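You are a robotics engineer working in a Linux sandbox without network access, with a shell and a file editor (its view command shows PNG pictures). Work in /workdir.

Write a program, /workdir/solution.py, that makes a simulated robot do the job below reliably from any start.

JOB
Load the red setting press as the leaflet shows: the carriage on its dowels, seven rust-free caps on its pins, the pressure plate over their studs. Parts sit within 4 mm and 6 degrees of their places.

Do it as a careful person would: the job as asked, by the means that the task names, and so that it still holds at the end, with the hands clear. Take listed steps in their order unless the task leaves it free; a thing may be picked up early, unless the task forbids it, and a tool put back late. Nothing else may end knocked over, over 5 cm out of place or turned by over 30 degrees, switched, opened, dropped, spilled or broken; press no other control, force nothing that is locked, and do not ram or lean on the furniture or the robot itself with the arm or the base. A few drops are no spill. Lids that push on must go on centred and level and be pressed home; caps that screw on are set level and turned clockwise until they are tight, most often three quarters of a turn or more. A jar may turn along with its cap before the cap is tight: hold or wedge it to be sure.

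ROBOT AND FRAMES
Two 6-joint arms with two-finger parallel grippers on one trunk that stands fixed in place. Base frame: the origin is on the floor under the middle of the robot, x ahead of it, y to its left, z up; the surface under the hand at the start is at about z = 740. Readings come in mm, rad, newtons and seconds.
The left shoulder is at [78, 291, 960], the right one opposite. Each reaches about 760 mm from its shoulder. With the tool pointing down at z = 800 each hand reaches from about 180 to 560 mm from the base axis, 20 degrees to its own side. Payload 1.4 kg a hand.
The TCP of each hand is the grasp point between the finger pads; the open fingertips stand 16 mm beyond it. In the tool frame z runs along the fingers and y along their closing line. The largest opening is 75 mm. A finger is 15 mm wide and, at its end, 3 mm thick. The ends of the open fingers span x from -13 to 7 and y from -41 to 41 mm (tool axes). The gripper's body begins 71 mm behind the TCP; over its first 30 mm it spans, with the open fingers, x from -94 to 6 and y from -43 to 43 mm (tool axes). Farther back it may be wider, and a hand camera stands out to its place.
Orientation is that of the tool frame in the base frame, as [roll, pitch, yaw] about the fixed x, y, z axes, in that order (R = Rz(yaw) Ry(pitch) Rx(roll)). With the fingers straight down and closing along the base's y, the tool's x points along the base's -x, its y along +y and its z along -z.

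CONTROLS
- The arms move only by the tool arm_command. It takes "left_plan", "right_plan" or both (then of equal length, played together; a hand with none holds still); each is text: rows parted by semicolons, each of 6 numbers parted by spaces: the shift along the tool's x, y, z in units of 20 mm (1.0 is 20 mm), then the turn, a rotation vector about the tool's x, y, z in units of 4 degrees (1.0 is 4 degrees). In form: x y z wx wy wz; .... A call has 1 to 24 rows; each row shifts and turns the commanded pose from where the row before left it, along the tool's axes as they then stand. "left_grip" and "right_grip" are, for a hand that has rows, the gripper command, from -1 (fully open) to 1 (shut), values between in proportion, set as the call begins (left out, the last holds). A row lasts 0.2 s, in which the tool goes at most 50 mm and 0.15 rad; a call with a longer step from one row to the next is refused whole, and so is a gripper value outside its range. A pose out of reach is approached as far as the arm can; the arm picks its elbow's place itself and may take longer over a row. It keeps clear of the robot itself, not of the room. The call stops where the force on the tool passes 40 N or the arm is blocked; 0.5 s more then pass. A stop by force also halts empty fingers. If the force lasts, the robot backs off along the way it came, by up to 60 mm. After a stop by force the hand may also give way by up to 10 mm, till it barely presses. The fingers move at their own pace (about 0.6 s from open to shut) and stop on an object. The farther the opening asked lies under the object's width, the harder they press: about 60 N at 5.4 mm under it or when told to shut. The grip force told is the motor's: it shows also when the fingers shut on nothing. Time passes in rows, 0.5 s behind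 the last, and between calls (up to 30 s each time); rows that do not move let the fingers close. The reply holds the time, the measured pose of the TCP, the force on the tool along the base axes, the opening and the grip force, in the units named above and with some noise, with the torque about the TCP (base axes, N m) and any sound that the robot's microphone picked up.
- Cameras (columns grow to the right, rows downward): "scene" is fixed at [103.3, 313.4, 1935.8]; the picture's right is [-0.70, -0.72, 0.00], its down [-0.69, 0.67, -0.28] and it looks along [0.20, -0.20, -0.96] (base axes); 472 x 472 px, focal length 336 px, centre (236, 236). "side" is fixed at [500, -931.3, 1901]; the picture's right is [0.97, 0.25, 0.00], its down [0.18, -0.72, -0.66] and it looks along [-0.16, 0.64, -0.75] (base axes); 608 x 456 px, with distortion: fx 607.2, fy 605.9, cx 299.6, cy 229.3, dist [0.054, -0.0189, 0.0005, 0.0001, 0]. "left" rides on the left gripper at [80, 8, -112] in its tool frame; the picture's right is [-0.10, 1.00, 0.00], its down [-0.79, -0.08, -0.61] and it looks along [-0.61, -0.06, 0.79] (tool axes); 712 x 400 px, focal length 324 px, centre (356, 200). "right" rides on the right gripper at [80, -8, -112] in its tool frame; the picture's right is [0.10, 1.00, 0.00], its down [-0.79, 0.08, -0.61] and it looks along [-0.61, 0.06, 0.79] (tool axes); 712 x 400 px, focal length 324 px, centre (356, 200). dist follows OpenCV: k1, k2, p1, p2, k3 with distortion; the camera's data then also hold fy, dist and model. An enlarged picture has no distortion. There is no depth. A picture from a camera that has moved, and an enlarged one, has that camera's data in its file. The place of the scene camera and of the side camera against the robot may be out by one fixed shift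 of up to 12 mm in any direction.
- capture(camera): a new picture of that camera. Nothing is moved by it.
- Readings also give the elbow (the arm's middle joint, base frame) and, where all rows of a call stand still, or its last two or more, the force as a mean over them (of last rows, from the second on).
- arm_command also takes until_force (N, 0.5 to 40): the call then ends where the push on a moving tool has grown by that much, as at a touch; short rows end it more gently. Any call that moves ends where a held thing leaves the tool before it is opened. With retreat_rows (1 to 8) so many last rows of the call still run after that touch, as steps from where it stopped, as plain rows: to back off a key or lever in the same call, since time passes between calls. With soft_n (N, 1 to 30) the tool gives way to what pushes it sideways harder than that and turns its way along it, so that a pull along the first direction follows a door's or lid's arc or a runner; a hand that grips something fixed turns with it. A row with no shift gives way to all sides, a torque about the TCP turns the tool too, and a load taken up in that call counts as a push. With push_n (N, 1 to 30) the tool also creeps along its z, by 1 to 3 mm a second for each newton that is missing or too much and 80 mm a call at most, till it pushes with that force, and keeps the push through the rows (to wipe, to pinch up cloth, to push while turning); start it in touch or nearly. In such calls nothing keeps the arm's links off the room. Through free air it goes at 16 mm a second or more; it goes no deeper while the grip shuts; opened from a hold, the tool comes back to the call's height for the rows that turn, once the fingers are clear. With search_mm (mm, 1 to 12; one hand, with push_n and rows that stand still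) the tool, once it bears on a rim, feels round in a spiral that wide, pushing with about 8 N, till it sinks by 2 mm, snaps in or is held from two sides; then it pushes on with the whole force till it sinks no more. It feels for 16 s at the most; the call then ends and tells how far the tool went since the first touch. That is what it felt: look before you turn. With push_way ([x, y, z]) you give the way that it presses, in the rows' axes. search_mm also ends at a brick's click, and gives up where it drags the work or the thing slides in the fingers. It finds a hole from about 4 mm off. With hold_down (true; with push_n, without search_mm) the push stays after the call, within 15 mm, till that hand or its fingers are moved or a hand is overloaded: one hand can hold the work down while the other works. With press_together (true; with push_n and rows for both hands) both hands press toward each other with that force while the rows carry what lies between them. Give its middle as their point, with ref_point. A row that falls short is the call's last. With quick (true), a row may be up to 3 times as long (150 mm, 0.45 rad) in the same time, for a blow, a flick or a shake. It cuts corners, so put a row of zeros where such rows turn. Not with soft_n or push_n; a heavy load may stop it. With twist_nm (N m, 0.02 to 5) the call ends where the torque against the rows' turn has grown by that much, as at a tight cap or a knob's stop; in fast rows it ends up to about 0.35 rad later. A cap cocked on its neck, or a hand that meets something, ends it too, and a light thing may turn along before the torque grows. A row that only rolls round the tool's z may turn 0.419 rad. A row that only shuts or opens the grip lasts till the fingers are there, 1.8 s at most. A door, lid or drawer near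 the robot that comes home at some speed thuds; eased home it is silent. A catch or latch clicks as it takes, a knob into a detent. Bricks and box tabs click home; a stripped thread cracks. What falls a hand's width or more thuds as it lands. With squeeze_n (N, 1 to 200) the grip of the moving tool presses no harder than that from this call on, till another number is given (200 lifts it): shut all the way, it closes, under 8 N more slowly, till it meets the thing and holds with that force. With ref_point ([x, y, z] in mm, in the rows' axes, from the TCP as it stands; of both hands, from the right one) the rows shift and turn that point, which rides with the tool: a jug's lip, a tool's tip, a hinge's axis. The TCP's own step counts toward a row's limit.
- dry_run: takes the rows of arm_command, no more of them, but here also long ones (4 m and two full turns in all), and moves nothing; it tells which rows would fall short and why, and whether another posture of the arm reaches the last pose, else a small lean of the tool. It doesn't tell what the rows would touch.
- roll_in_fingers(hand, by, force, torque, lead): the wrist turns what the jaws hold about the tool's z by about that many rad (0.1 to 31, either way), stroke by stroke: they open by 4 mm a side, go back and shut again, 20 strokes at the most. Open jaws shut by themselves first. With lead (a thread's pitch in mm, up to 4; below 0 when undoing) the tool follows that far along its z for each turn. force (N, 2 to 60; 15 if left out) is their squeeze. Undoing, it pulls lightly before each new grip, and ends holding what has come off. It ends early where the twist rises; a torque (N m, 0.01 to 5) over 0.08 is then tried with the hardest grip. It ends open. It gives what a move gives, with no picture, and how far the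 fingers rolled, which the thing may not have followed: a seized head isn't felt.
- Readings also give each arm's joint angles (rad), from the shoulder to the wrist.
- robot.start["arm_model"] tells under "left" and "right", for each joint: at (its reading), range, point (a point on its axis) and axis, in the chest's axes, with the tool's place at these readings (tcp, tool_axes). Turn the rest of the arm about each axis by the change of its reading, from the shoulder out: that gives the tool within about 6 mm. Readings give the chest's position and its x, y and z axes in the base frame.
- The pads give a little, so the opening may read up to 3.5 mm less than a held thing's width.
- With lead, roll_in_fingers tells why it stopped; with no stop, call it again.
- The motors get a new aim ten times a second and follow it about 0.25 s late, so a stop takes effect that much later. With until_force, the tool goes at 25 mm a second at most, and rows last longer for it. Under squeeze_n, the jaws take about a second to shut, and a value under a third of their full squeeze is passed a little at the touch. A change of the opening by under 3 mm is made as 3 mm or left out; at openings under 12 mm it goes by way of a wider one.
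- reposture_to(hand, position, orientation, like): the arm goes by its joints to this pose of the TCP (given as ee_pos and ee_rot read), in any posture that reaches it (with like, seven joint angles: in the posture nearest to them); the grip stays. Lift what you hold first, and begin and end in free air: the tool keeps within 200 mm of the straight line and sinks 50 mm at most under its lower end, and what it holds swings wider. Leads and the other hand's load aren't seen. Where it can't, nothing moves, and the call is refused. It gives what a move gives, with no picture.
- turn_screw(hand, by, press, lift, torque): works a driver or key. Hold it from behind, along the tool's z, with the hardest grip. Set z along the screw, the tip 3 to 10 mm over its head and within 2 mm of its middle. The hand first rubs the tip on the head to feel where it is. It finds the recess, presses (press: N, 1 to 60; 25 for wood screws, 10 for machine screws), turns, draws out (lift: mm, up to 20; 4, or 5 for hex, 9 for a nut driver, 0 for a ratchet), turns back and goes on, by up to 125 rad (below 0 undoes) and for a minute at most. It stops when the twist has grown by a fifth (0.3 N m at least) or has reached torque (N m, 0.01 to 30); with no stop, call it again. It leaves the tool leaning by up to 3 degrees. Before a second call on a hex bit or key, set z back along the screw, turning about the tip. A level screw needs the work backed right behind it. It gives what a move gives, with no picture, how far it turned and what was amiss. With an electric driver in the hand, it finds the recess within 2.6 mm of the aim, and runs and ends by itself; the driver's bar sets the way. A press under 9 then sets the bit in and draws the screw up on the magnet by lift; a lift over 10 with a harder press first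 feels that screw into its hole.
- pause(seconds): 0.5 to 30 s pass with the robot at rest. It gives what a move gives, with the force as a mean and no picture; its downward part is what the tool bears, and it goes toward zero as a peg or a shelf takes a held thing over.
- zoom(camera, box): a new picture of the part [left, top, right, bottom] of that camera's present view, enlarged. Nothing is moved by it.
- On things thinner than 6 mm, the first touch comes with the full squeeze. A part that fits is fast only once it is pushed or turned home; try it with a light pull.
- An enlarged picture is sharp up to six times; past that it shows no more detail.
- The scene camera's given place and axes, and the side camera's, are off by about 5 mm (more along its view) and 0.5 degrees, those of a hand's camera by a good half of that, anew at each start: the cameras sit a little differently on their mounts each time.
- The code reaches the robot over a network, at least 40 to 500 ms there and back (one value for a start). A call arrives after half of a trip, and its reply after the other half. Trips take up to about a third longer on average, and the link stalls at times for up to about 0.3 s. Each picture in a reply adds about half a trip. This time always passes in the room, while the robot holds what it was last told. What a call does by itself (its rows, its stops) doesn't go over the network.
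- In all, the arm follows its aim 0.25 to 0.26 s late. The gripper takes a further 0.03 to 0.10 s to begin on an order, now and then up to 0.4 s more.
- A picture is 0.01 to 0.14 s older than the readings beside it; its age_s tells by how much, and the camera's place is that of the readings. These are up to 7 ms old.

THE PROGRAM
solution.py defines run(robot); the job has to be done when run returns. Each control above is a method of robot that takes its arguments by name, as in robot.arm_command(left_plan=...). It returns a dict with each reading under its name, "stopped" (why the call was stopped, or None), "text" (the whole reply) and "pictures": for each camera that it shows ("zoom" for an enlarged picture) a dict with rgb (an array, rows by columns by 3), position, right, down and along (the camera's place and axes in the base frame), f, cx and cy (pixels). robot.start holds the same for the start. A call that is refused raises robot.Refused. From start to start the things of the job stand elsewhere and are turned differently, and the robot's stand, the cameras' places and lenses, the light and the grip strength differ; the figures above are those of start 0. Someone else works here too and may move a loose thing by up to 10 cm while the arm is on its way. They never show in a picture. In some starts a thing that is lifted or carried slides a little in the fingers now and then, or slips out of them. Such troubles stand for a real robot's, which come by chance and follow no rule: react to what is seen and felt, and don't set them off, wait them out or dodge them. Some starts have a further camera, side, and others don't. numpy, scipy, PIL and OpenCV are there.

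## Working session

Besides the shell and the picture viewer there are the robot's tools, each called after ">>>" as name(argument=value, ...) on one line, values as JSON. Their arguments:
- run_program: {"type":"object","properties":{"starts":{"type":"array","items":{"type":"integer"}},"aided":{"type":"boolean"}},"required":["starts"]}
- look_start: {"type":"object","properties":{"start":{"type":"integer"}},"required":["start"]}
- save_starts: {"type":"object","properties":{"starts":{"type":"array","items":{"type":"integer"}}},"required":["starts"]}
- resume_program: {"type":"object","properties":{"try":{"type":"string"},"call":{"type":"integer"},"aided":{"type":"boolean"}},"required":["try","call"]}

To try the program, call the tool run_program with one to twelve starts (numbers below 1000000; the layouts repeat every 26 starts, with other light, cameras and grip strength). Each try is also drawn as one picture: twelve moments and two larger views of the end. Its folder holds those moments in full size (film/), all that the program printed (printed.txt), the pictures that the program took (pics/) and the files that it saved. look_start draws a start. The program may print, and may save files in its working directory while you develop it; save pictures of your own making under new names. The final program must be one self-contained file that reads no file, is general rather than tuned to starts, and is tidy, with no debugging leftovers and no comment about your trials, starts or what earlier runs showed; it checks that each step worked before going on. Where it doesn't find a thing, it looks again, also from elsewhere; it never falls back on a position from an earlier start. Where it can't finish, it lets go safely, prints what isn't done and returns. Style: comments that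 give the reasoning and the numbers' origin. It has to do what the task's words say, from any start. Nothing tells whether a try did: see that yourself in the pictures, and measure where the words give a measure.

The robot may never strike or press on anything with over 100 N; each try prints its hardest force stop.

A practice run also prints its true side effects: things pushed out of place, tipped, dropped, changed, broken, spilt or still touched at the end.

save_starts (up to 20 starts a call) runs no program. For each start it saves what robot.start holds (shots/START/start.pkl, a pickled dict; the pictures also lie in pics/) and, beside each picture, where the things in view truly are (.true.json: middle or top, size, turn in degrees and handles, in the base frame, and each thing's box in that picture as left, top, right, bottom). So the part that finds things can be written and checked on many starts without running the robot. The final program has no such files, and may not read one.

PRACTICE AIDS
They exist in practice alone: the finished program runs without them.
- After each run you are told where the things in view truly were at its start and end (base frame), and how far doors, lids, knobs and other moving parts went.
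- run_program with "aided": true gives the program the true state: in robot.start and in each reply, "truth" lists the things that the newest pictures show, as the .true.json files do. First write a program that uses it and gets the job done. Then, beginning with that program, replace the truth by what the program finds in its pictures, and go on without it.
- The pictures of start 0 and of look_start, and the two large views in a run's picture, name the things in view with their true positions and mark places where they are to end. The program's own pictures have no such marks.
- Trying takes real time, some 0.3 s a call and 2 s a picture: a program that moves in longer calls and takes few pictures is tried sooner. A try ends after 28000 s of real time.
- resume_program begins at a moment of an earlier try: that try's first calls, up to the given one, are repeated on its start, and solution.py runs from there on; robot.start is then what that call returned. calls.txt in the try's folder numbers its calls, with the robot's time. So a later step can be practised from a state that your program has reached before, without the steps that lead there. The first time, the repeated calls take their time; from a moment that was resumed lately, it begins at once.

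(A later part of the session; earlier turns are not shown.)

View /tmp/a.png

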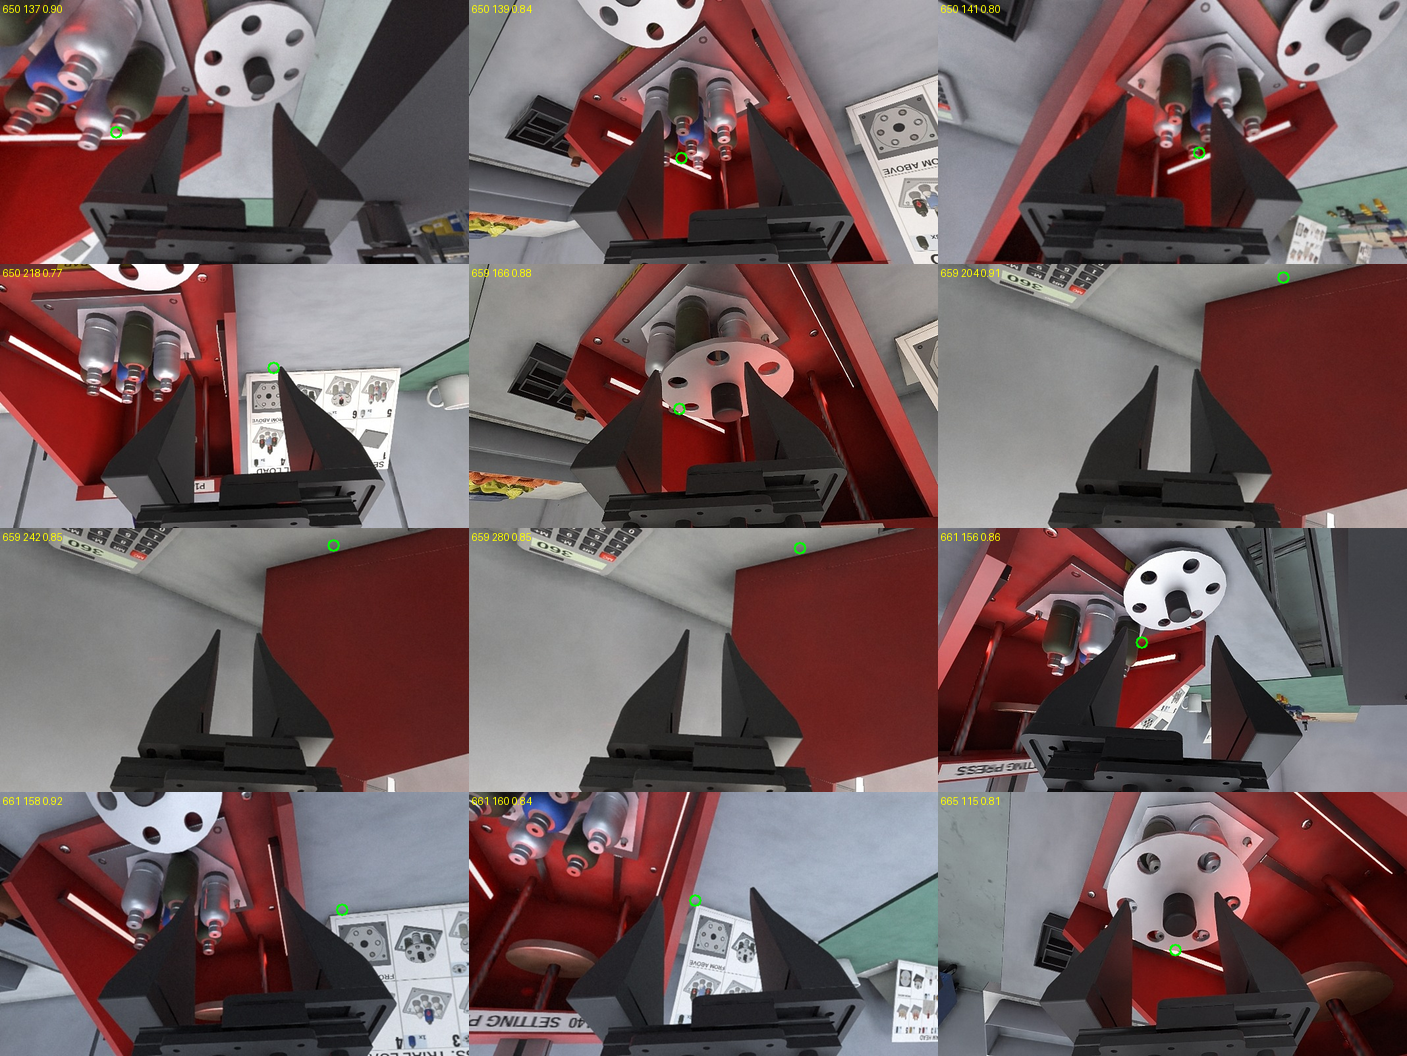

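```bash
cd /workdir; ls src; wc -l src/*.py; grep -n "def " src/*.py | head -200
```

```text
a_geom.py
b_shapes.py
c_things.py
d_vision.py
e_belief.py
f_arm.py
g_plan.py
h_world.py
i_job.py
   151 src/a_geom.py
   107 src/b_shapes.py
   124 src/c_things.py
   202 src/d_vision.py
    90 src/e_belief.py
   176 src/f_arm.py
   245 src/g_plan.py
   422 src/h_world.py
   541 src/i_job.py
  2058 total
src/a_geom.py:29:def pose(p=(0, 0, 0), R=None):
src/a_geom.py:37:def inv(T):
src/a_geom.py:41:def apply(T, P):
src/a_geom.py:45:def turn(v):
src/a_geom.py:49:def turn_vector(R):
src/a_geom.py:53:def rot_z(a):
src/a_geom.py:57:def flat(x, y, z, yaw=0.0):
src/a_geom.py:62:def yaw_of(T):
src/a_geom.py:66:def lean_of(T):
src/a_geom.py:70:def wrap(a, period=2 * math.pi):
src/a_geom.py:74:def unit(v):
src/a_geom.py:78:def nudge(T, d):
src/a_geom.py:83:def offset(A, B):
src/a_geom.py:88:def shifted(T, v):
src/a_geom.py:94:def tool_axes(heading, tilt):
src/a_geom.py:111:def forward(hand, q):
src/a_geom.py:134:def inverse(hand, T):
src/b_shapes.py:10:    def __init__(self, points):
src/b_shapes.py:19:    def distance(self, P):
src/b_shapes.py:23:    def hides(self, eye, P, grow):
src/b_shapes.py:39:def box_points(x, y, z):
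src/b_shapes.py:43:def ring_points(centre, profile, n=12):
src/b_shapes.py:48:def hexagon(radius):
src/b_shapes.py:53:    def __init__(self, spacing):
src/b_shapes.py:58:    def line(self, *corners):
src/b_shapes.py:63:    def circle(self, centre, r, z):
src/b_shapes.py:66:    def lathe(self, centre, profile, rims=()):
src/b_shapes.py:78:    def block(self, points):
src/b_shapes.py:81:    def _ring(self, centre, r, z):
src/b_shapes.py:86:    def _add(self, points, steps):
src/b_shapes.py:89:    def edges(self, eye):
src/c_things.py:15:def press_shape():
src/c_things.py:48:def carriage_shape():
src/c_things.py:61:def plate_shape():
src/c_things.py:70:def cap_shape():
src/c_things.py:77:def tray_shape():
src/c_things.py:86:def bench_shape():
src/c_things.py:98:def trunk_shape():
src/c_things.py:111:def gripper_shape(gap):
src/d_vision.py:6:def camera_pose(data):
src/d_vision.py:12:    def __init__(self, data, camera):
src/d_vision.py:26:    def slope(self, *way):
src/d_vision.py:29:    def pixels(self, Q):
src/d_vision.py:32:    def shows(self, Q, border=3):
src/d_vision.py:36:    def edge_strength(self, u, normals, blur):
src/d_vision.py:54:    def crossings(self, u, normals, reach):
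src/d_vision.py:69:def unhidden(Q, blockers):
src/d_vision.py:84:    def __init__(self, picture, shape, X, blockers=(), border=3):
src/d_vision.py:95:    def put(self, X):
src/d_vision.py:106:    def guesses(self, spread):
src/d_vision.py:130:    def settle(self, prior, spread, widths):
src/d_vision.py:150:def fit(picture, shape, X, spread, blockers, hints=()):
src/d_vision.py:173:def scan(picture, shape, places, step, stances, count, odds=None):
src/e_belief.py:7:def skew(p):
src/e_belief.py:12:    def __init__(self):
src/e_belief.py:15:    def add(self, part, sigma):
src/e_belief.py:21:    def forget(self, index, sigma, keep=0.0):
src/e_belief.py:26:    def seen_from(self, camera, frame):
src/e_belief.py:32:    def predict(self, camera, frame):
src/e_belief.py:36:    def measure(self, camera, frame, outline):
src/e_belief.py:54:    def __init__(self, belief, T, sigma, arm=None):
src/e_belief.py:58:    def put(self, T, sigma, arm=None):
src/e_belief.py:62:    def shift(self, d):
src/e_belief.py:65:    def world(self):
src/e_belief.py:68:    def twists(self):
src/e_belief.py:79:    def __init__(self, *frame):
src/e_belief.py:83:    def grey(self):
src/e_belief.py:88:def sigma(shift, height, lean, yaw):
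src/f_arm.py:18:    def __init__(self, robot, hand, belief):
src/f_arm.py:29:    def note(self, reply):
src/f_arm.py:34:    def reads(self, T):
src/f_arm.py:40:    def loosen(self, keep):
src/f_arm.py:44:    def doubt(self):
src/f_arm.py:47:    def shift(self, d):
src/f_arm.py:50:    def read(self):
src/f_arm.py:53:    def joints(self):
src/f_arm.py:56:    def tool(self):
src/f_arm.py:60:    def links(self):
src/f_arm.py:69:    def twists(self):
src/f_arm.py:75:    def readings_for(self, T):
src/f_arm.py:79:    def command(self, rows, **options):
src/f_arm.py:94:    def follow(self, path, pace=30.0, **options):
src/f_arm.py:121:    def go(self, T, within=1.0, pace=15.0, **options):
src/f_arm.py:134:    def ease(self):
src/f_arm.py:139:    def wait(self, **options):
src/f_arm.py:142:    def open(self, gap):
src/f_arm.py:145:    def picture(self):
src/f_arm.py:151:def hand_balls(gap):
src/f_arm.py:166:def link_balls(points, axes):
src/f_arm.py:174:def thing_balls(shape):
src/g_plan.py:14:    def __init__(self, obstacles):
src/g_plan.py:21:    def clearance(self, balls):
src/g_plan.py:25:    def each(self, P, r=0.0):
src/g_plan.py:38:def placed(poses, balls):
src/g_plan.py:44:def slack(arm, T):
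src/g_plan.py:53:def clearance(arm, room, poses, balls):
src/g_plan.py:63:def polar(arm, T):
src/g_plan.py:69:def from_polar(arm, c, R):
src/g_plan.py:74:def sweep(arm, A, B):
src/g_plan.py:83:def find_way(arm, room, balls, A, B, margin=14.0):
src/g_plan.py:90:    def leg(start, end):
src/g_plan.py:98:    def grow(tree, T):
src/g_plan.py:132:def crowding(room):
src/g_plan.py:137:def pose_costs(arm, room, poses, balls, lift, leeway=0.0):
src/g_plan.py:149:def end_hold(floor, R):
src/g_plan.py:155:def side_hold(height, depth, R):
src/g_plan.py:166:    def __init__(self, kind, width, opening, variants, tilts=range(-45, 91, 5)):
src/g_plan.py:173:    def gripped(self, gap):
src/g_plan.py:177:    def at(self, arm, room, T, lift=LIFT):
src/g_plan.py:188:    def any_turn(self, cost):
src/g_plan.py:194:def end_holds(kind, width, opening, *floors):
src/g_plan.py:198:def side_holds(cost, height, depth):
src/g_plan.py:217:def best_hook(arm, room, plate):
src/g_plan.py:230:def slides(arm, room, plate, hook):
src/h_world.py:6:def turned(degrees, T=np.eye(4)):
src/h_world.py:10:def tipped(degrees, step):
src/h_world.py:17:def tilted(degrees, count):
src/h_world.py:44:    def __init__(self, belief, kind, T):
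src/h_world.py:50:    def points(self):
src/h_world.py:53:    def middle(self):
src/h_world.py:57:    def colour(self):
src/h_world.py:60:    def fallen(self):
src/h_world.py:63:    def spread(self, shift, yaw, height=0.4, lean=0.1):
src/h_world.py:69:    def doubt(self, spread):
src/h_world.py:76:def colours_of(picture, Q, dark):
src/h_world.py:87:def cap_colour(picture, X, blockers):
src/h_world.py:102:    def __init__(self, robot):
src/h_world.py:112:    def capture(self, name):
src/h_world.py:115:    def zoom(self, name, point, span):
src/h_world.py:124:    def blockers(self, C, but=None, arms=True):
src/h_world.py:134:    def try_at(self, picture, kind, T, spread, blockers):
src/h_world.py:138:    def try_turns(self, picture, kind, T, spread, blockers):
src/h_world.py:145:    def add(self, kind, T, spread, picture, outline, blockers):
src/h_world.py:154:    def find_press(self, whole, name=None):
src/h_world.py:177:    def sight_press(self, picture):
src/h_world.py:190:    def uncovered(self, places):
src/h_world.py:194:    def table(self, step):
src/h_world.py:198:    def free(self, kind, places):
src/h_world.py:209:    def resting(self):
src/h_world.py:213:    def floors(self, places):
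src/h_world.py:220:    def tiles(self, name, places, span=430.0):
src/h_world.py:232:    def accept(self, picture, thing, outline, blockers):
src/h_world.py:240:    def match(self, picture, thing, blockers):
src/h_world.py:265:    def observe(self, picture):
src/h_world.py:290:    def forget(self, thing):
src/h_world.py:299:    def refuted(self, T):
src/h_world.py:303:    def lacks(self, kind):
src/h_world.py:306:    def loose(self, kind, colour):
src/h_world.py:309:    def in_view(self, picture, step):
src/h_world.py:315:    def unhidden(self, picture, places, height):
src/h_world.py:319:    def note_grey(self, picture):
src/h_world.py:325:    def discover(self, picture, kind):
src/h_world.py:344:    def fallen_parts(self, picture, kind):
src/h_world.py:358:    def fallen_caps(self, picture, colour):
src/h_world.py:391:    def seek(self, pictures, wanted=None):
src/h_world.py:405:    def survey(self, name, wanted=None):
src/h_world.py:413:    def room(self, arm, but=None, cover=False):
src/i_job.py:9:def in_sight(C, points, blockers):
src/i_job.py:16:    def __init__(self, robot):
src/i_job.py:20:    def balls(self, arm):
src/i_job.py:24:    def approach(self, arm, T, **options):
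src/i_job.py:29:    def rise(self, arm, by):
src/i_job.py:32:    def travel(self, arm, T):
src/i_job.py:46:    def drawn_in(self, arm, azimuth=None):
src/i_job.py:51:    def swing(self, arm, azimuth=None):
src/i_job.py:57:    def begin(self):
src/i_job.py:75:    def use(self, arm):
src/i_job.py:83:    def calibrate(self, arm):
src/i_job.py:102:    def look(self, arm, wanted=None):
src/i_job.py:109:    def look_from(self, arm, T, wanted=None):
src/i_job.py:117:    def viewpoints(self, arm, points, but=None):
src/i_job.py:139:    def inspect(self, arm, thing):
src/i_job.py:153:    def trace(self):
src/i_job.py:165:    def find(self, kind, colour):
src/i_job.py:205:    def __init__(self, base, T, depth=0.0, lift=LIFT):
src/i_job.py:208:    def world(self):
src/i_job.py:211:    def moved(self, X):
src/i_job.py:214:    def bears(self, thing):
src/i_job.py:226:    def __init__(self, robot):
src/i_job.py:231:    def plan(self, thing, seat):
src/i_job.py:250:        def consider(goal, there, onward):
src/i_job.py:272:    def spots(self, thing):
src/i_job.py:295:    def best_turn(self, arm, seat, count):
src/i_job.py:303:    def descend(self, arm, thing, hold, balls):
src/i_job.py:322:    def take(self, arm, thing, holds, hold):
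src/i_job.py:334:    def check_load(self, arm):
src/i_job.py:345:    def draw_near(self, plate):
src/i_job.py:370:    def lower(self, arm, seat, goal):
src/i_job.py:387:    def set_down(self, arm, seat):
src/i_job.py:412:    def release(self, arm, seat):
src/i_job.py:422:    def let_go(self, seat=None):
src/i_job.py:455:    def bring(self, things, seat):
src/i_job.py:480:    def fill(self, seat, kind, colour=None):
src/i_job.py:500:    def load_press(self, todo):
src/i_job.py:528:def run(robot):
```

```bash
cd /workdir; cat src/h_world.py
```

```text
# ======================================================================================
# The world: what is known of the things, and how it is brought up to date from pictures.
# ======================================================================================
def turned(degrees, T=np.eye(4)):
    return [flat(0, 0, 0, a * DEG) @ T for a in degrees]


def tipped(degrees, step):
    """A cap that leans by so much, resting on the origin, toward every step degrees."""
    R = turn([0, degrees * DEG, 0])
    points = thing_balls(SHAPES["cap"])[:, :3] @ R.T
    return turned(range(0, 360, step), pose(-points[points[:, 2] < points[:, 2].min() + 0.5].mean(0), R))


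def tilted(degrees, count):
    """Poses that lean by so much about the origin, in so many directions."""
    return [pose(R=turn(axis)) for axis in ring_points((0, 0), [(degrees * DEG, 0)], count)]


# A right fit has 0.65 to 0.9 of its outline on edges (bright caps on the grey table least), a wrong one under 0.5.
# The tray's ribs, though, can pass for nearly 0.8 of the tray's rim, or of a cap that is free to lie in any way.
ABSENT, MATCH, LIKELY, SURE, CERTAIN = 0.5, 0.56, 0.62, 0.73, 0.8
# For each kind, largest first: how many there are, its least half width, the search's step and stances, and the
# score that finds one.
Kind = collections.namedtuple("Kind", "count half step stances score")
KINDS = {"tray": Kind(1, 68.0, 8.0, turned(range(0, 180, 6)), CERTAIN),
         "carriage": Kind(1, 68.0, 6.0, turned(np.arange(0, 60, 7.5)), SURE),
         "plate": Kind(1, 68.0, 6.0, turned(range(0, 60, 10)), SURE),
         "cap": Kind(8, CAP_RADIUS, 3.0, turned([0]), LIKELY)}
# A cap that has slipped out may lie on the table, rest on or against something, or stick in a cell of the tray.
LYING = tipped(90, 10)
LEANING = tipped(22, 45) + tipped(45, 24) + tipped(68, 15)
PROPPED = turned([0]) + LEANING + tipped(90, 12) + tipped(110, 15)
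STUCK = LEANING + tipped(120, 15) + tipped(138, 20) + tipped(158, 40) + tipped(180, 360)
ASKEW = tilted(0, 1) + tilted(14, 6) + tilted(28, 12)        # a carriage or a plate that has dropped onto something
CAP_CORE = ring_points((0, 0), [(13, 7), (13, 28), (13, 49)], 6)        # points well inside its coloured body
CAP_AXIS = np.outer((0, CAP_MIDDLE, CAP_TOP), UP)
END_FOR_END = pose(2 * CAP_MIDDLE * UP, turn([math.pi, 0, 0]))        # the coarse search may mistake a cap's ends


class Thing(Frame):
    def __init__(self, belief, kind, T):
        super().__init__(belief, T, np.zeros(6))
        self.kind, self.shape, self.balls = kind, SHAPES[kind], thing_balls(SHAPES[kind])
        self.seated = self.missed = self.set_aside = False
        self.score, self.votes = 0.0, {}        # its best fit, and the colours that it has shown

    def points(self):
        return apply(self.world(), self.balls[:, :3])

    def middle(self):
        points = self.points()
        return (points.min(0) + points.max(0)) / 2

    def colour(self):
        return max(self.votes, key=self.votes.get, default=None)

    def fallen(self):
        return self.kind == "cap" and lean_of(self.world()) > 12 * DEG

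    def spread(self, shift, yaw, height=0.4, lean=0.1):
        """Standard deviations for a thing that rests on something level; a standing cap has no yaw."""
        if self.fallen():
            return sigma(shift, max(height, shift / 3), max(lean, yaw / 2), yaw)
        return sigma(shift, height, lean, 0 if self.kind == "cap" else yaw)

    def doubt(self, spread):
        self.belief.P[self.index, self.index] += np.square(spread)


COLOURS = [None, "blue", "rusty", "olive", "bright"]


def colours_of(picture, Q, dark):
    """The colours (by their place in COLOURS) that a picture shows at points of its camera's frame.  They are measured
    against the grey table, which takes out the camera's cast; a grey under the share dark of the table's has none."""
    u = np.clip(picture.pixels(Q), 0, picture.size - 1).astype(int)
    r, g, b = np.moveaxis(picture.soft[u[..., 1], u[..., 0]] / picture.camera.grey(), -1, 0) + 0.01
    # Blue to green is 1.8 for blue caps, 1.0 for bright ones, 0.8 for olive and 0.7 for rust.  Red to green is 1.7
    # for rust and more for the press; it is 1.0 for the others, and up to 1.35 where they mirror the press.
    return np.select([b > 1.35 * g, (b < 0.92 * g) & (r > 1.36 * g), b < 0.92 * g, (g > dark) & (r < 1.6 * g)],
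                     range(1, 5), 0)


def cap_colour(picture, X, blockers):
    """The colour of a cap's side, the share of the side that has it, and how many pixels' worth of it shows."""
    profile = [(18.6, 8), (18.6, 18), (18.6, 28), (18.6, 38), (18.6, 48), (17.3, 55), (13.5, 60.6)]
    P = ring_points((0, 0), profile, 24)
    normals = unit(P - np.minimum(P[:, 2:], 47) * UP) @ X[:3, :3].T
    Q = apply(X, P)
    Q = Q[((unit(Q) * normals).sum(1) < -0.3) & picture.shows(Q) & unhidden(Q, blockers)]
    if len(Q) < 8:
        return None, 0, 0
    # The black tray has up to 0.5 of the table's light; a bright cap 0.45 even in the shade, and 0.7 on its side.
    counts = np.bincount(colours_of(picture, Q, 0.35 + 0.17 * math.sin(lean_of(picture.camera.world() @ X))))
    return COLOURS[counts.argmax()], counts.max() / len(Q), len(Q) * picture.f / X[2, 3]


class World:
    def __init__(self, robot):
        self.robot, self.belief, self.things, self.press = robot, Belief(), [], None
        self.lost = []                                                # what has just vanished, and from where
        self.may_lie = {}                                             # by kind and colour: where one may have fallen
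        self.ghosts = []                                              # the axes of caps that were not there
        self.arms = [Arm(robot, hand, self.belief) for hand in HANDS]
        self.probe = Frame(self.belief, np.eye(4), np.zeros(6))       # stands in for a thing that is sought
        self.cameras = {name: Camera(self.belief, camera_pose(data), sigma(9, 12, 0.6, 0.6))
                        for name, data in robot.start["pictures"].items() if name not in HANDS}

    def capture(self, name):
        return Picture(self.robot.capture(camera=name)["pictures"][name], self.cameras[name])

    def zoom(self, name, point, span):
        """An enlarged picture of a fixed camera, about span mm high, round a point."""
        data, camera = self.robot.start["pictures"][name], self.cameras[name]
        Q, size = apply(inv(camera.world()), point), np.array(data["rgb"].shape[1::-1])
        half = size / 2 * np.clip(span * data["f"] / Q[2] / size[1], 0.1, 1)
        middle = np.clip((data["cx"], data["cy"]) + data["f"] * Q[:2] / Q[2], half, size - half)
        box = [int(v) for v in np.r_[middle - half, middle + half]]
        return Picture(self.robot.zoom(camera=name, box=box)["pictures"]["zoom"], camera)

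    def blockers(self, C, but=None, arms=True):
        """All that may hide something from a camera at the pose C."""
        view = inv(C)
        found = [(t.shape, view @ t.world(), 1.0) for t in self.things if t is not but]
        # No picture measures the trunk, so a camera's place against it may be out by a centimetre.
        found += [(SHAPES["bench"], view @ self.press.world(), -2.0), (SHAPES["trunk"], view, 10.0)]
        for arm in self.arms if arms else ():
            found += [(gripper_shape(round(arm.gap)), view @ arm.tool(), 2.5), (arm.links(), view, 0.0)]
        return found

    def try_at(self, picture, kind, T, spread, blockers):
        self.probe.put(T, spread)
        return fit(picture, SHAPES[kind], *self.belief.predict(picture.camera, self.probe), blockers)

    def try_turns(self, picture, kind, T, spread, blockers):
        """The best outline near T, and the pose that it was sought from.  The carriage's pins look the same every
        60 degrees; only its rim tells how it is turned."""
        fits = [(self.try_at(picture, kind, T @ Z, spread, blockers), T @ Z)
                for Z in turned(range(0, 360, 60) if kind == "carriage" else [0])]
        return max(fits, key=lambda f: f[0].score if f[0] else 0)

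    def add(self, kind, T, spread, picture, outline, blockers):
        """A new thing that rests as T does, as far as spread says, but at the place and yaw of an outline."""
        d = offset(T, picture.camera.world() @ outline.X)
        thing = Thing(self.belief, kind, nudge(T, d * (spread > sigma(0, 2, 1, 0))))
        thing.doubt(spread)
        self.accept(picture, thing, outline, blockers)
        self.things.append(thing)
        return thing

    def find_press(self, whole, name=None):
        """The press is the largest red thing whose edges fit; name is that of a camera that can enlarge it."""
        r, g, b = whole.image.transpose(2, 0, 1)
        red = (r > 1.3 * np.maximum(g, b) + 10) & (g - b < 0.25 * (r - g))        # pale red too, but no orange
        red = cv2.morphologyEx(red.astype(np.uint8), cv2.MORPH_CLOSE, np.ones((5, 5)))
        _, _, stats, middles = cv2.connectedComponentsWithStats(red)
        C, steps = whole.camera.world(), np.arange(-120, 121, 6.0)
        for i in 1 + np.argsort(-stats[1:, cv2.CC_STAT_AREA])[:3]:
            # The red's middle lies about 130 mm behind the press's origin, and as high over it.
            ray = C[:3, :3] @ np.r_[(middles[i] - whole.centre) / whole.f, 1]
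            point = C[:3, 3] + ray * (TABLE + 130 - C[2, 3]) / min(ray[2], -0.2)
            picture = self.zoom(name, point, 800) if name else whole
            around, guesses = np.array([(point[0] + x, point[1] + y, TABLE) for x in steps for y in steps]), []
            for stance in turned(range(-90, 91, 5)):       # it opens toward the robot
                guesses += scan(picture, SHAPES["press"], around - 130 * stance[:3, 0], 6, [stance], 1)
            fits = [(self.try_at(picture, "press", T, sigma(6, 1, 0.2, 2.5), []), T)
                    for _, T in sorted(guesses, key=lambda guess: -guess[0])[:4]]
            best, T = max(fits, key=lambda f: f[0].score if f[0] else 0, default=(None, None))
            if best and best.score > LIKELY and best.share > 0.25:
                self.press = self.add("press", T, sigma(30, 0, 0, 10), picture, best, [])
                return True
        return False

    def sight_press(self, picture):
        """Measures the press with a camera whose pose is only roughly known; False if it does not show plainly.
        Its many parallel edges can catch a wide search one edge off, so the best of ten scattered ones is taken."""
        camera, shape = picture.camera, self.press.shape
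        (X, known), blockers = self.belief.predict(camera, self.press), self.blockers(camera.world(), self.press)
        fits = [fit(picture, shape, nudge(X, d), known, blockers)
                for d in np.random.default_rng(0).multivariate_normal(np.zeros(6), known, 9)]
        best = fit(picture, shape, X, known, blockers, [outline.X for outline in fits if outline])
        plain = bool(best and best.score > SURE and best.share > 0.2)
        if plain:
            self.belief.measure(camera, self.press, best)
        return plain

    def uncovered(self, places):
        """Those places that neither the leaflet, whose drawings look like caps, nor the bench's other things cover."""
        return places[Room([(SHAPES["bench"], self.press.world())]).each(places + 20 * UP) > 15]

    def table(self, step):
        grid = np.stack(np.meshgrid(np.arange(-222, 400, step), np.arange(-540, 645, step), [0.0]), -1).reshape(-1, 3)
        return self.uncovered(apply(self.press.world(), grid))

    def free(self, kind, places):
        """Those places (raised to the tray's floor for a cap in it) where the known things leave this kind room."""
        places, others = places.copy(), []
        for thing in self.things:
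            if {thing.kind, kind} != {"tray", "cap"}:
                others += [] if thing.arm else [(thing.shape, thing.world())]
            elif kind == "cap":
                inside = (np.abs(apply(inv(thing.world()), places)[:, :2]) < TRAY_HALF).all(1)
                places[inside, 2] = TABLE + TRAY_FLOOR
        return places[Room(others).each(places + 4 * UP, 0.6 * KINDS[kind].half) > 0]

    def resting(self):
        """The things that no hand holds, as obstacles."""
        return Room([(t.shape, t.world()) for t in self.things if not t.arm])

    def floors(self, places):
        """The places, raised onto what is low enough to fall on: the tray, the press's floor, the carriage."""
        room = self.resting()
        for _ in range(11):
            places = places + 4 * (room.each(places + 2 * UP) < 0)[:, None] * UP
        return places[room.each(places + 2 * UP) >= 0]

    def tiles(self, name, places, span=430.0):
        """Enlarged pictures of a fixed camera that together show all these places."""
        view = inv(self.cameras[name].world())
        Q = apply(view, places)
        u, step = Q[:, :2] / Q[:, 2:], 0.68 * span / np.median(Q[:, 2])
        count = np.ceil(np.ptp(u, axis=0) / step + 1e-6)
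        cell = np.minimum((u - u.min(0)) / (np.ptp(u, axis=0) + 1e-6) * count, count - 1).astype(int)
        for c in np.unique(cell, axis=0):
            mine = (cell == c).all(1)
            middle = np.r_[(u[mine].min(0) + u[mine].max(0)) / 2, 1] * Q[mine, 2].mean()
            yield self.zoom(name, apply(inv(view), middle) + 25 * UP, span)

    def accept(self, picture, thing, outline, blockers):
        self.belief.measure(picture.camera, thing, outline)
        thing.score, thing.missed = max(thing.score, outline.score), False
        if thing.kind == "cap" and not (thing.arm or thing.seated):
            colour, _, weight = cap_colour(picture, outline.X, blockers)
            if colour:
                thing.votes[colour] = thing.votes.get(colour, 0) + weight

    def match(self, picture, thing, blockers):
        """A known thing's best outline, and the spread by which it must have moved to be there (or None).
        The wide search is for what may have slid in the fingers, sit askew on its seat, or lie on an edge."""
        X, known = self.belief.predict(picture.camera, thing)
        if thing is self.press:
            return fit(picture, thing.shape, X, known, blockers), None
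        axes = np.kron(np.eye(2), (inv(thing.arm.tool()) @ picture.camera.world() if thing.arm
                                   else picture.camera.world())[:3, :3])
        widened = lambda spread: known + axes.T @ np.diag(spread ** 2) @ axes
        moved = sigma(2, 2, 2, 2) if thing.arm else thing.spread(3, 2)
        best = fit(picture, thing.shape, X, widened(moved / 2), blockers)
        if best is None:
            return None, None
        if thing.arm:
            doubtful, wide, least = best.merit < 0.9 * thing.score, sigma(7, 7, 7, 7), 0
        elif thing.seated:
            doubtful, wide, least = best.score < MATCH, thing.spread(3, 3, 6, 5), 0
        else:
            doubtful, wide, least = thing.fallen() and best.score < SURE, sigma(5, 5, 7, 6), SURE
        other = fit(picture, thing.shape, X, widened(wide), blockers, [best.X]) if doubtful else None
        if other and other.score > least and other.merit > best.merit + 0.07:
            best, moved = other, wide
        d = offset(X, best.X)
        return best, moved if d @ np.linalg.solve(known, d) > 20 else None

    def observe(self, picture):
        """Measures the known things in a picture and returns the outlines of those that were seen.
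        A loose thing that should have shown plainly, but does not, is forgotten."""
        seen, camera = {}, picture.camera
        self.note_grey(picture)
        # What the hand holds comes first as it hides the rest, then the large things, which tell the camera's pose.
        for thing in sorted(self.things, key=lambda t: (not t.arm, -len(t.shape.points))):
            if thing.kind == "tray" and camera.arm:
                continue        # from close by, its ribs pass for its rim
            blockers = self.blockers(camera.world(), thing)
            outline, moved = self.match(picture, thing, blockers)
            if thing is self.press and camera.arm and outline and outline.score > CERTAIN and outline.surprise >= 30:
                camera.arm.doubt()        # the press is bolted down, so it is the arm that is not as believed
                outline, moved = self.match(picture, thing, blockers)
            if outline and outline.score > MATCH and outline.surprise < 30 and outline.share > 0.12:
                if moved is not None:
                    thing.doubt(moved)
                self.accept(picture, thing, outline, blockers)
                seen[thing] = outline
            elif outline and outline.score < ABSENT and outline.share > 0.5:
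                thing.missed = True
                if not (thing is self.press or thing.seated or thing.arm):
                    self.forget(thing)
        return seen

    def forget(self, thing):
        self.things.remove(thing)
        sort, place = (thing.kind, thing.colour()), np.r_[thing.middle()[:2], TABLE]
        self.lost.append((sort, place))
        if thing.score > SURE:
            self.may_lie[sort] = place
        if thing.kind == "cap" and not thing.arm:
            self.ghosts.append(apply(thing.world(), CAP_AXIS))

    def refuted(self, T):
        """How often a cap has proved not to be at the pose T."""
        return sum(np.linalg.norm(apply(T, CAP_AXIS) - ghost, axis=1).max() < 10 for ghost in self.ghosts)

    def lacks(self, kind):
        return sum(t.kind == kind and t.score > LIKELY and not t.set_aside for t in self.things) < KINDS[kind].count

    def loose(self, kind, colour):
        return [t for t in self.things if t.kind == kind and t.colour() == colour and not (t.seated or t.set_aside)]

    def in_view(self, picture, step):
        """The places on the table that a picture shows; those of a hand's camera only up to 480 mm away."""
        places = self.table(step)
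        Q = apply(inv(picture.camera.world()), places)
        return places[picture.shows(Q, 0) & (Q[:, 2] < (480 if picture.camera.arm else np.inf))]

    def unhidden(self, picture, places, height):
        C = picture.camera.world()
        return places[unhidden(apply(inv(C), places + height * UP), self.blockers(C))]

    def note_grey(self, picture):
        """Notes what colour the bare table has for a picture's camera."""
        u = picture.pixels(apply(inv(picture.camera.world()), self.unhidden(picture, self.in_view(picture, 12.0), 1)))
        if len(u) > 60:
            picture.camera.greys.append(np.median(picture.soft[tuple(u.astype(int).T[::-1])], 0))

    def discover(self, picture, kind):
        """Adds the standing things of a kind that a picture shows and that are not known yet."""
        count, _, step, stances, least = KINDS[kind]
        places = self.free(kind, self.in_view(picture, step))
        if kind == "cap":
            places = self.unhidden(picture, places, 55)
        spread = sigma(step, 0.5, 0.1, 0 if kind == "cap" else 3)
        for _, T in scan(picture, SHAPES[kind], places, step, stances, 2 + count):
            C = picture.camera.world()
            blockers = self.blockers(C)
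            best, T = self.try_turns(picture, kind, T, spread, blockers)
            # From afar, a cap on top of something passes for one that stands lower and farther off.
            if (best and best.score - 0.1 * self.refuted(C @ best.X) > least
                    and best.share > (0.4 if kind == "tray" else 0.55)
                    and len(self.free(kind, self.uncovered(np.r_[(C @ best.X)[:2, 3], TABLE][None])))):
                self.add(kind, T, spread * (4, 4, 1, 1, 1, 3), picture, best, blockers)
                if count == 1:
                    return

    def fallen_parts(self, picture, kind):
        """Matches for a carriage or a plate that has dropped onto something, at most as high as the seated caps and
        within 130 mm of where it was lost.  Each is a merit and what add takes."""
        _, half, step, stances, least = KINDS[kind]
        places, others, blockers = self.in_view(picture, step), self.resting(), self.blockers(picture.camera.world())
        places = places[np.linalg.norm(places - self.may_lie[kind, None], axis=1) < 130]
        places = np.vstack([places + height * UP for height in range(15, 141, 25)])
        places = self.unhidden(picture, places[(others.each(places + 4 * UP) > 0) & (others.each(places, half) < 0)], 9)
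        spread = sigma(5, 10, 6, 4)
        for _, T in scan(picture, SHAPES[kind], places, step, [A @ Z for A in ASKEW for Z in stances], 5):
            best, T = self.try_turns(picture, kind, T, spread, blockers)
            if best and best.score > least and best.share > 0.4:
                yield best.score, (T, 2 * spread, picture, best, blockers)

    def fallen_caps(self, picture, colour):
        """Matches for such a cap that lies on the table, leans on something, or rests on top of something.
        A pose that has proved false before gives way to others."""
        C, others = picture.camera.world(), self.resting()
        has_colour = lambda P: colours_of(picture, apply(inv(C), P), 0.5) == COLOURS.index(colour)
        places, blockers = self.unhidden(picture, self.floors(self.in_view(picture, 4.0)), 25), self.blockers(C)
        places = places[has_colour(places[:, None] + ring_points((0, 0), [(12, 10), (25, 25)], 6)).any(1)]
        low, near = places[:, 2] < TABLE + 1, others.each(places + 10 * UP, 40) < 0
        cells = self.free("cap", places * (1, 1, 0) + TABLE * UP)
        cells = cells[cells[:, 2] > TABLE]
        tight, free = sigma(4, 0.5, 0.3, 6), sigma(4, 6, 7, 6)
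        for where, stances, spread, tries, least in ((places[low], LYING, tight, 4, LIKELY),
                                                     (places[low & near], PROPPED, free, 4, SURE),
                                                     (places[~low], PROPPED, free, 8, CERTAIN),
                                                     (cells, STUCK, free, 8, CERTAIN)):
            # Edges alone mislead among the tray's ribs, so the cap's body has to be filled with its colour as well.
            filled = np.array([has_colour(where[:, None] + apply(stance, CAP_CORE)).mean(1) for stance in stances])
            guesses = [T for _, T in scan(picture, SHAPES["cap"], where, 4.0, stances, tries, filled * (filled > 0.5))]
            for T in guesses + [T @ END_FOR_END for T in guesses[:4]]:
                outline = self.try_at(picture, "cap", T, spread, blockers)
                if not outline or outline.share < 0.55:
                    continue
                name, purity, _ = cap_colour(picture, outline.X, blockers)
                score = outline.score - 0.04 * self.refuted(C @ outline.X)
                if stances is not LYING:
                    score -= 0.2 * (1 - outline.share)        # half an outline fits many a corner
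                touches = others.each(apply(C @ outline.X, thing_balls(SHAPES["cap"])[:, :3])).min() < 5
                # Olive and blue vouch for a cap, but grey is everywhere.
                if (name == colour and purity > 0.7 and score > (least if colour == "bright" else LIKELY)
                        and others.each(apply(C @ outline.X, CAP_AXIS))[1] > 6 and (touches or stances is LYING)):
                    yield (score + 0.3 * purity - least / 2,
                           (T, spread * (4, 4, 1, 1, 1, 3), picture, outline, blockers))

    def seek(self, pictures, wanted=None):
        """Seeks the kinds that are not all known.  What is wanted (kind, colour) is also sought askew or on its side,
        but only if it may have fallen, since so free a search makes false finds."""
        missing = lambda kind: self.lacks(kind) or wanted and wanted[0] == kind and not self.loose(*wanted)
        for kind, picture in itertools.product(KINDS, pictures):
            if missing(kind) and not (kind == "tray" and picture.camera.arm):
                self.discover(picture, kind)
        if wanted in self.may_lie and wanted[0] != "tray" and missing(wanted[0]):
            kind, colour = wanted
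            matches = [match for picture in pictures for match in
                       (self.fallen_caps(picture, colour) if kind == "cap" else self.fallen_parts(picture, kind))]
            if matches:
                self.add(kind, *max(matches, key=lambda match: match[0])[1])

    def survey(self, name, wanted=None):
        """Looks over the whole table with a fixed camera."""
        self.observe(self.zoom(name, self.press.middle(), 600))
        pictures = list(self.tiles(name, self.table(20.0)))
        for picture in pictures:
            self.observe(picture)
        self.seek(pictures, wanted)

    def room(self, arm, but=None, cover=False):
        """The obstacles for an arm; with cover, also all the room that a loose thing could have been moved to."""
        extra, k = Shape(1), -np.sign(ARM_BASE[arm.hand][1])
        extra.block(box_points((-350, 125), (k * 235, k * 700), (870, 1300)))        # the other arm, parked
        extra.block(box_points((-118, 176), (-452, 452), (782, 888)))                # the robot keeps off its board
        obstacles = [(t.shape, t.world()) for t in self.things if t is not but and not t.arm]
        if cover:
            extra.block(apply(self.press.world(), box_points((-228, 468), (-548, 652), (0, LOOSE_TOP))))
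        return Room(obstacles + [(SHAPES["bench"], self.press.world()), (SHAPES["trunk"], np.eye(4)),
                                 (extra, np.eye(4))])
```

```bash
cd /workdir; cat src/d_vision.py; sed -n 44,70p src/c_things.py
```

```text
# ======================================================================================
# Vision: a shape's edges are laid onto the edges of a picture.
# ======================================================================================
def camera_pose(data):
    axes = np.array([data["right"], data["down"], data["along"]], float).T
    return pose(data["position"], Rotation.from_matrix(axes).as_matrix())


class Picture:
    def __init__(self, data, camera):
        self.camera, self.rgb = camera, np.ascontiguousarray(data["rgb"][..., :3])
        self.f, self.centre = data["f"], np.array([data["cx"], data["cy"]])
        if np.any(data.get("dist", 0)):
            lens = lambda fy: np.array([[self.f, 0, data["cx"] - 0.5], [0, fy, data["cy"] - 0.5], [0, 0, 1]])
            self.rgb = cv2.undistort(self.rgb, lens(data.get("fy", self.f)), np.array(data["dist"], float),
                                     None, lens(self.f))
        self.size = np.array(self.rgb.shape[1::-1])
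        self.image = cv2.GaussianBlur(self.rgb.astype(np.float32), (0, 0), 0.7)
        self.soft = cv2.GaussianBlur(self.image, (0, 0), 1.2)        # for colours, which the grain upsets
        # Most of a picture is plain, so its median slope is its grain; an edge has to stand out from that.
        self.faint = 1.2 + 2.0 * float(np.median(np.sqrt((self.slope(1, 0) ** 2).mean(2))))
        self._maps = {}

    def slope(self, *way):
        return cv2.Sobel(self.image, -1, *way) / 8

    def pixels(self, Q):
        return self.centre + self.f * Q[..., :2] / np.maximum(Q[..., 2:], 1.0)

    def shows(self, Q, border=3):
        u = self.pixels(Q)
        return (Q[..., 2] > 20) & (u > border).all(-1) & (u < self.size - border).all(-1)

    def edge_strength(self, u, normals, blur):
        """How much edge with these normals lies near the pixels u (last but one axis: the samples)."""
        if not self._maps:
            x, y, ways = self.slope(1, 0), self.slope(0, 1), ring_points((0, 0), [(1, 0)], 16)[:8, :2]
            g = np.array([((x * c + y * s) ** 2).mean(2) for c, s in ways])
            # Only a slope's crest counts, or a soft shadow would outweigh the thin outline of a bright cap.
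            beside = lambda m, way: cv2.warpAffine(m, np.c_[np.eye(2), way], m.shape[::-1])
            crest = np.array([(m >= beside(m, way)) & (m > beside(m, -way)) for m, way in zip(g, ways)])
            g = 255 * g / (g + 2 * self.faint ** 2)
            # Texture, which is strong both ways, cancels.
            self._maps[0] = (crest * np.maximum(g - np.roll(g, 4, 0), 0)).astype(np.uint8)
        if blur not in self._maps:
            blurred = [cv2.GaussianBlur(m.astype(np.float32), (0, 0), blur) for m in self._maps[0]]
            self._maps[blur] = np.array([np.pad(cv2.convertScaleAbs(m, alpha=3 * blur), 1) for m in blurred])
        way = np.round(np.arctan2(normals[:, 1], normals[:, 0]) * 8 / math.pi).astype(int) % 8
        v = np.clip(u + 1, 0, self.size + 1).astype(np.int32)
        return self._maps[blur][way, v[..., 1], v[..., 0]]

    def crossings(self, u, normals, reach):
        """Offsets and strengths (0 to 1) of the edges that cross each normal within reach pixels."""
        along = np.arange(-reach - 1, reach + 1.01, 0.5)
        profile = 0
        for aside in range(-2, 3):
            at = u[:, None] - 0.5 + along[:, None] * normals[:, None] + aside * normals[:, None, ::-1] * (1, -1)
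            profile = profile + cv2.remap(self.image, at.astype(np.float32), None, cv2.INTER_LINEAR,
                                          borderMode=cv2.BORDER_REPLICATE) / 5
        slope = np.sqrt(((profile[:, 2:] - profile[:, :-2]) ** 2).mean(2))
        a, b, c = slope[:, :-2], slope[:, 1:-1], slope[:, 2:]
        peak = (b > a) & (b >= c)
        return (along[2:-2] + peak * 0.25 * (a - c) / np.minimum(a - 2 * b + c, -1e-6),
                peak * b ** 2 / (b ** 2 + self.faint ** 2))


def unhidden(Q, blockers):
    """Which points of the camera's frame no blocker (shape, pose in that frame, growth) hides."""
    free = np.ones(len(Q), bool)
    for shape, X, grow in blockers:
        back = inv(X)
        local = apply(back, Q)
        for solid in shape.solids:
            i = np.flatnonzero(free)
            free[i[solid.hides(back[:3, 3], local[i], grow)]] = False
    return free


class Outline:
    """The edge samples that a picture should show of a shape at the pose X in the camera's frame."""

    def __init__(self, picture, shape, X, blockers=(), border=3):
        self.picture = picture
        points, steps = shape.edges(inv(X)[:3, 3])
        Q = apply(X, points)
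        keep = unhidden(Q, [(shape, X, -0.5)])
        whole = keep.sum()
        keep &= picture.shows(Q, border)
        keep[keep] = unhidden(Q[keep], blockers)
        self.points, self.steps, self.share = points[keep], steps[keep], keep.sum() / max(whole, 1)
        self.put(X)

    def put(self, X):
        """Pixels, normals, weights (one for 4 pixels of edge) and the pixels' rates for a nudge of X."""
        self.X, Q, half = X, apply(X, self.points), self.steps @ X[:3, :3].T / 2
        self.u = self.picture.pixels(Q)
        run = self.picture.pixels(Q + half) - self.picture.pixels(Q - half)
        self.normals = unit(run)[:, ::-1] * (-1, 1)
        self.weights = np.minimum(1.0, np.linalg.norm(run, axis=1) / 4)
        depth = np.maximum(Q[:, 2, None, None], 1.0)
        shift = (np.eye(2, 3) - Q[:, :2, None] * UP / depth) * self.picture.f / depth
        self.rates = np.concatenate([shift, np.cross((Q - X[:3, 3])[:, None], shift)], 2)

    def guesses(self, spread):
        """The few best poses on a grid over 3 sigma of spread, and the grid's step in pixels."""
        root = np.linalg.cholesky(spread)
        moves = self.rates @ root
        size, ways = np.linalg.eigh(np.einsum("nij,nik->jk", moves, moves) / len(moves))
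        size, step = np.sqrt(np.maximum(size, 1e-9)), 2.0
        while np.prod(2 * np.round(3 * size / step) + 1) > 12000:
            step += 1.0
        axes = [np.arange(-n, n + 1) * step / s for n, s in zip(np.round(3 * size / step), size)]
        grid = np.stack(np.meshgrid(*axes), -1).reshape(-1, 6)
        grid = grid[np.linalg.norm(grid, axis=1) < 3.6]
        some = slice(None, None, 1 + len(moves) // 250)
        merit = np.concatenate([
            self.picture.edge_strength(self.u[some] + np.tensordot(part, moves[some] @ ways, (1, 2)),
                                       self.normals[some], 0.6 * step) @ self.weights[some]
            for part in np.array_split(grid, 1 + len(grid) // 1000)])
        merit *= 1 - 0.01 * (grid ** 2).sum(1)
        found = []
        while len(found) < 4 and merit.max() > 0.6 * (found[0][0] if found else 0):
            best = grid[merit.argmax()]
            found.append((merit.max(), nudge(self.X, root @ ways @ best)))
            merit[np.linalg.norm((grid - best) * size, axis=1) < 2.1 * step] = 0
        return [X for _, X in found] or [self.X], step

    def settle(self, prior, spread, widths):
        """Pulls the samples onto the picture's edges, with a catch range (pixels) that narrows."""
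        stiffness = np.linalg.inv(spread)
        for width in widths:
            at, strength = self.picture.crossings(self.u, self.normals, int(3 * width) + 1)
            J, d, back = np.einsum("ni,nij->nj", self.normals, self.rates), np.zeros(6), offset(prior, self.X)
            for _ in range(4):
                near = strength * np.exp(-0.5 * ((at - (J @ d)[:, None]) / width) ** 2)
                total = near.sum(1) + 1e-9
                miss = (near * at).sum(1) / total
                pull = J.T * (self.weights * total / (total + 0.15) / width ** 2)
                d = np.linalg.solve(pull @ J + stiffness, pull @ miss - stiffness @ back)
            self.put(nudge(self.X, d))
        # score: the share of the outline that lies on an edge; info and rest: what the picture alone says.
        self.score = float(near.max(1) @ self.weights / self.weights.sum())
        self.info = pull @ J + np.diag([1e-5] * 3 + [1e-1] * 3)
        self.rest = np.linalg.solve(self.info, pull @ (miss - J @ d))
        return self


def fit(picture, shape, X, spread, blockers, hints=()):
    """The best Outline near the pose X, which is known to the covariance spread; None if too little shows.
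    Hints are poses that are tried besides those that the search finds."""
    first = Outline(picture, shape, X, blockers)
    if first.weights.sum() < 15:
        return None
    guesses, step = first.guesses(spread)
    starts, best = list(hints), None
    for guess in guesses:
        first.put(guess)
        starts.append(first.settle(X, spread, [w for w in (7, 5, 3.5, 2.5, 1.7) if w <= step]).X)
    for start in starts:
        again = Outline(picture, shape, start, blockers)
        if again.weights.sum() >= 15:
            again.settle(X, spread, (1.3, 1.0, 1.0))
            d = offset(X, again.X)
            again.surprise = float(d @ np.linalg.solve(spread, d))
            again.merit = again.score - 0.005 * again.surprise
            if best is None or again.merit > best.merit:
                best = again
    return best


def scan(picture, shape, places, step, stances, count, odds=None):
    """Merits and poses of the likeliest ways for a shape to rest on places (step mm apart) in these stances.
    odds (0 to 1, by stance and place) is what else speaks for each way."""
    view, shown = inv(picture.camera.world()), picture.shows(apply(inv(picture.camera.world()), places), 0)
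    merit = shown * (np.ones((len(stances), 1)) if odds is None else odds)
    places, merit = places[merit.any(0)], merit[:, merit.any(0)]
    if not len(places):
        return []
    distance = np.linalg.norm(apply(view, places), axis=1).mean()
    blur = max(2.0, round(0.5 * step * picture.f / distance))
    # Within a tile of a tenth of the distance, or of a few steps, the outline keeps its form well enough.
    tiles = np.unique(np.round(places / max(0.1 * distance, 8 * step)), axis=0, return_inverse=True)[1].ravel()
    for tile in range(tiles.max() + 1):
        i = np.flatnonzero(tiles == tile)
        middle = places[i].mean(0)
        for k in np.flatnonzero(merit[:, i].any(1)):
            o = Outline(picture, shape, view @ shifted(stances[k], middle), border=-1e4)
            some = slice(None, None, 1 + len(o.u) // 120)
            Q = apply(o.X, o.points[some]) + ((places[i] - middle) @ view[:3, :3].T)[:, None]
            merit[k, i] *= (picture.edge_strength(picture.pixels(Q), o.normals[some], blur) @ o.weights[some]
                            / max(o.weights[some].sum(), 5))
    # Two ways count as one if they agree to 22 mm, both at the shape's origin and 60 mm up its axis.
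    k, i = np.unravel_index(np.argsort(-merit, axis=None)[:20000], merit.shape)
    merit, ends = merit[k, i], np.array([apply(T, np.outer((0, 60), UP)) for T in stances])[k] + places[i, None]
    found = []
    while len(found) < count and merit.max() > 0:
        n = merit.argmax()
        found.append((merit[n], shifted(stances[k[n]], places[i[n]])))
        merit[np.linalg.norm(ends - ends[n], axis=2).max(1) < 22] = 0
    return found
        s.block(ring_points((205, 82 * k), [(9, base), (9, 251)], 6))     # post
    return s


def carriage_shape():
    s = Shape(2.5)
    rim = [(68, -78), (68, 78), (-12, 78), (-68, 40), (-68, -40), (-12, -78)]
    s.line(*[(*c, 5) for c in rim + rim[:1]])
    s.block([(*c, z) for c in rim for z in (0, 5)])
    for k in (-1, 1):
        s.circle((52, 66 * k), 5, 5)
    for c in PINS:
        s.lathe(c, [(17.8, 5), (17.8, COLLAR)], [0, 1])
        s.lathe(c, [(13.7, COLLAR), (13.7, 37.7), (5.4, PIN_TOP)], [1, 2])
    return s


def plate_shape():
    s = Shape(2.5)
    s.lathe((0, 0), [(68, 0), (68, 6.5)], [1])
    for c in PINS[1:]:
        s.circle(c, 9.6, 6.5)
    s.lathe((0, 0), [(14.8, 7), (14.8, 34), (14, 36)], [0])
    return s


def cap_shape():
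```

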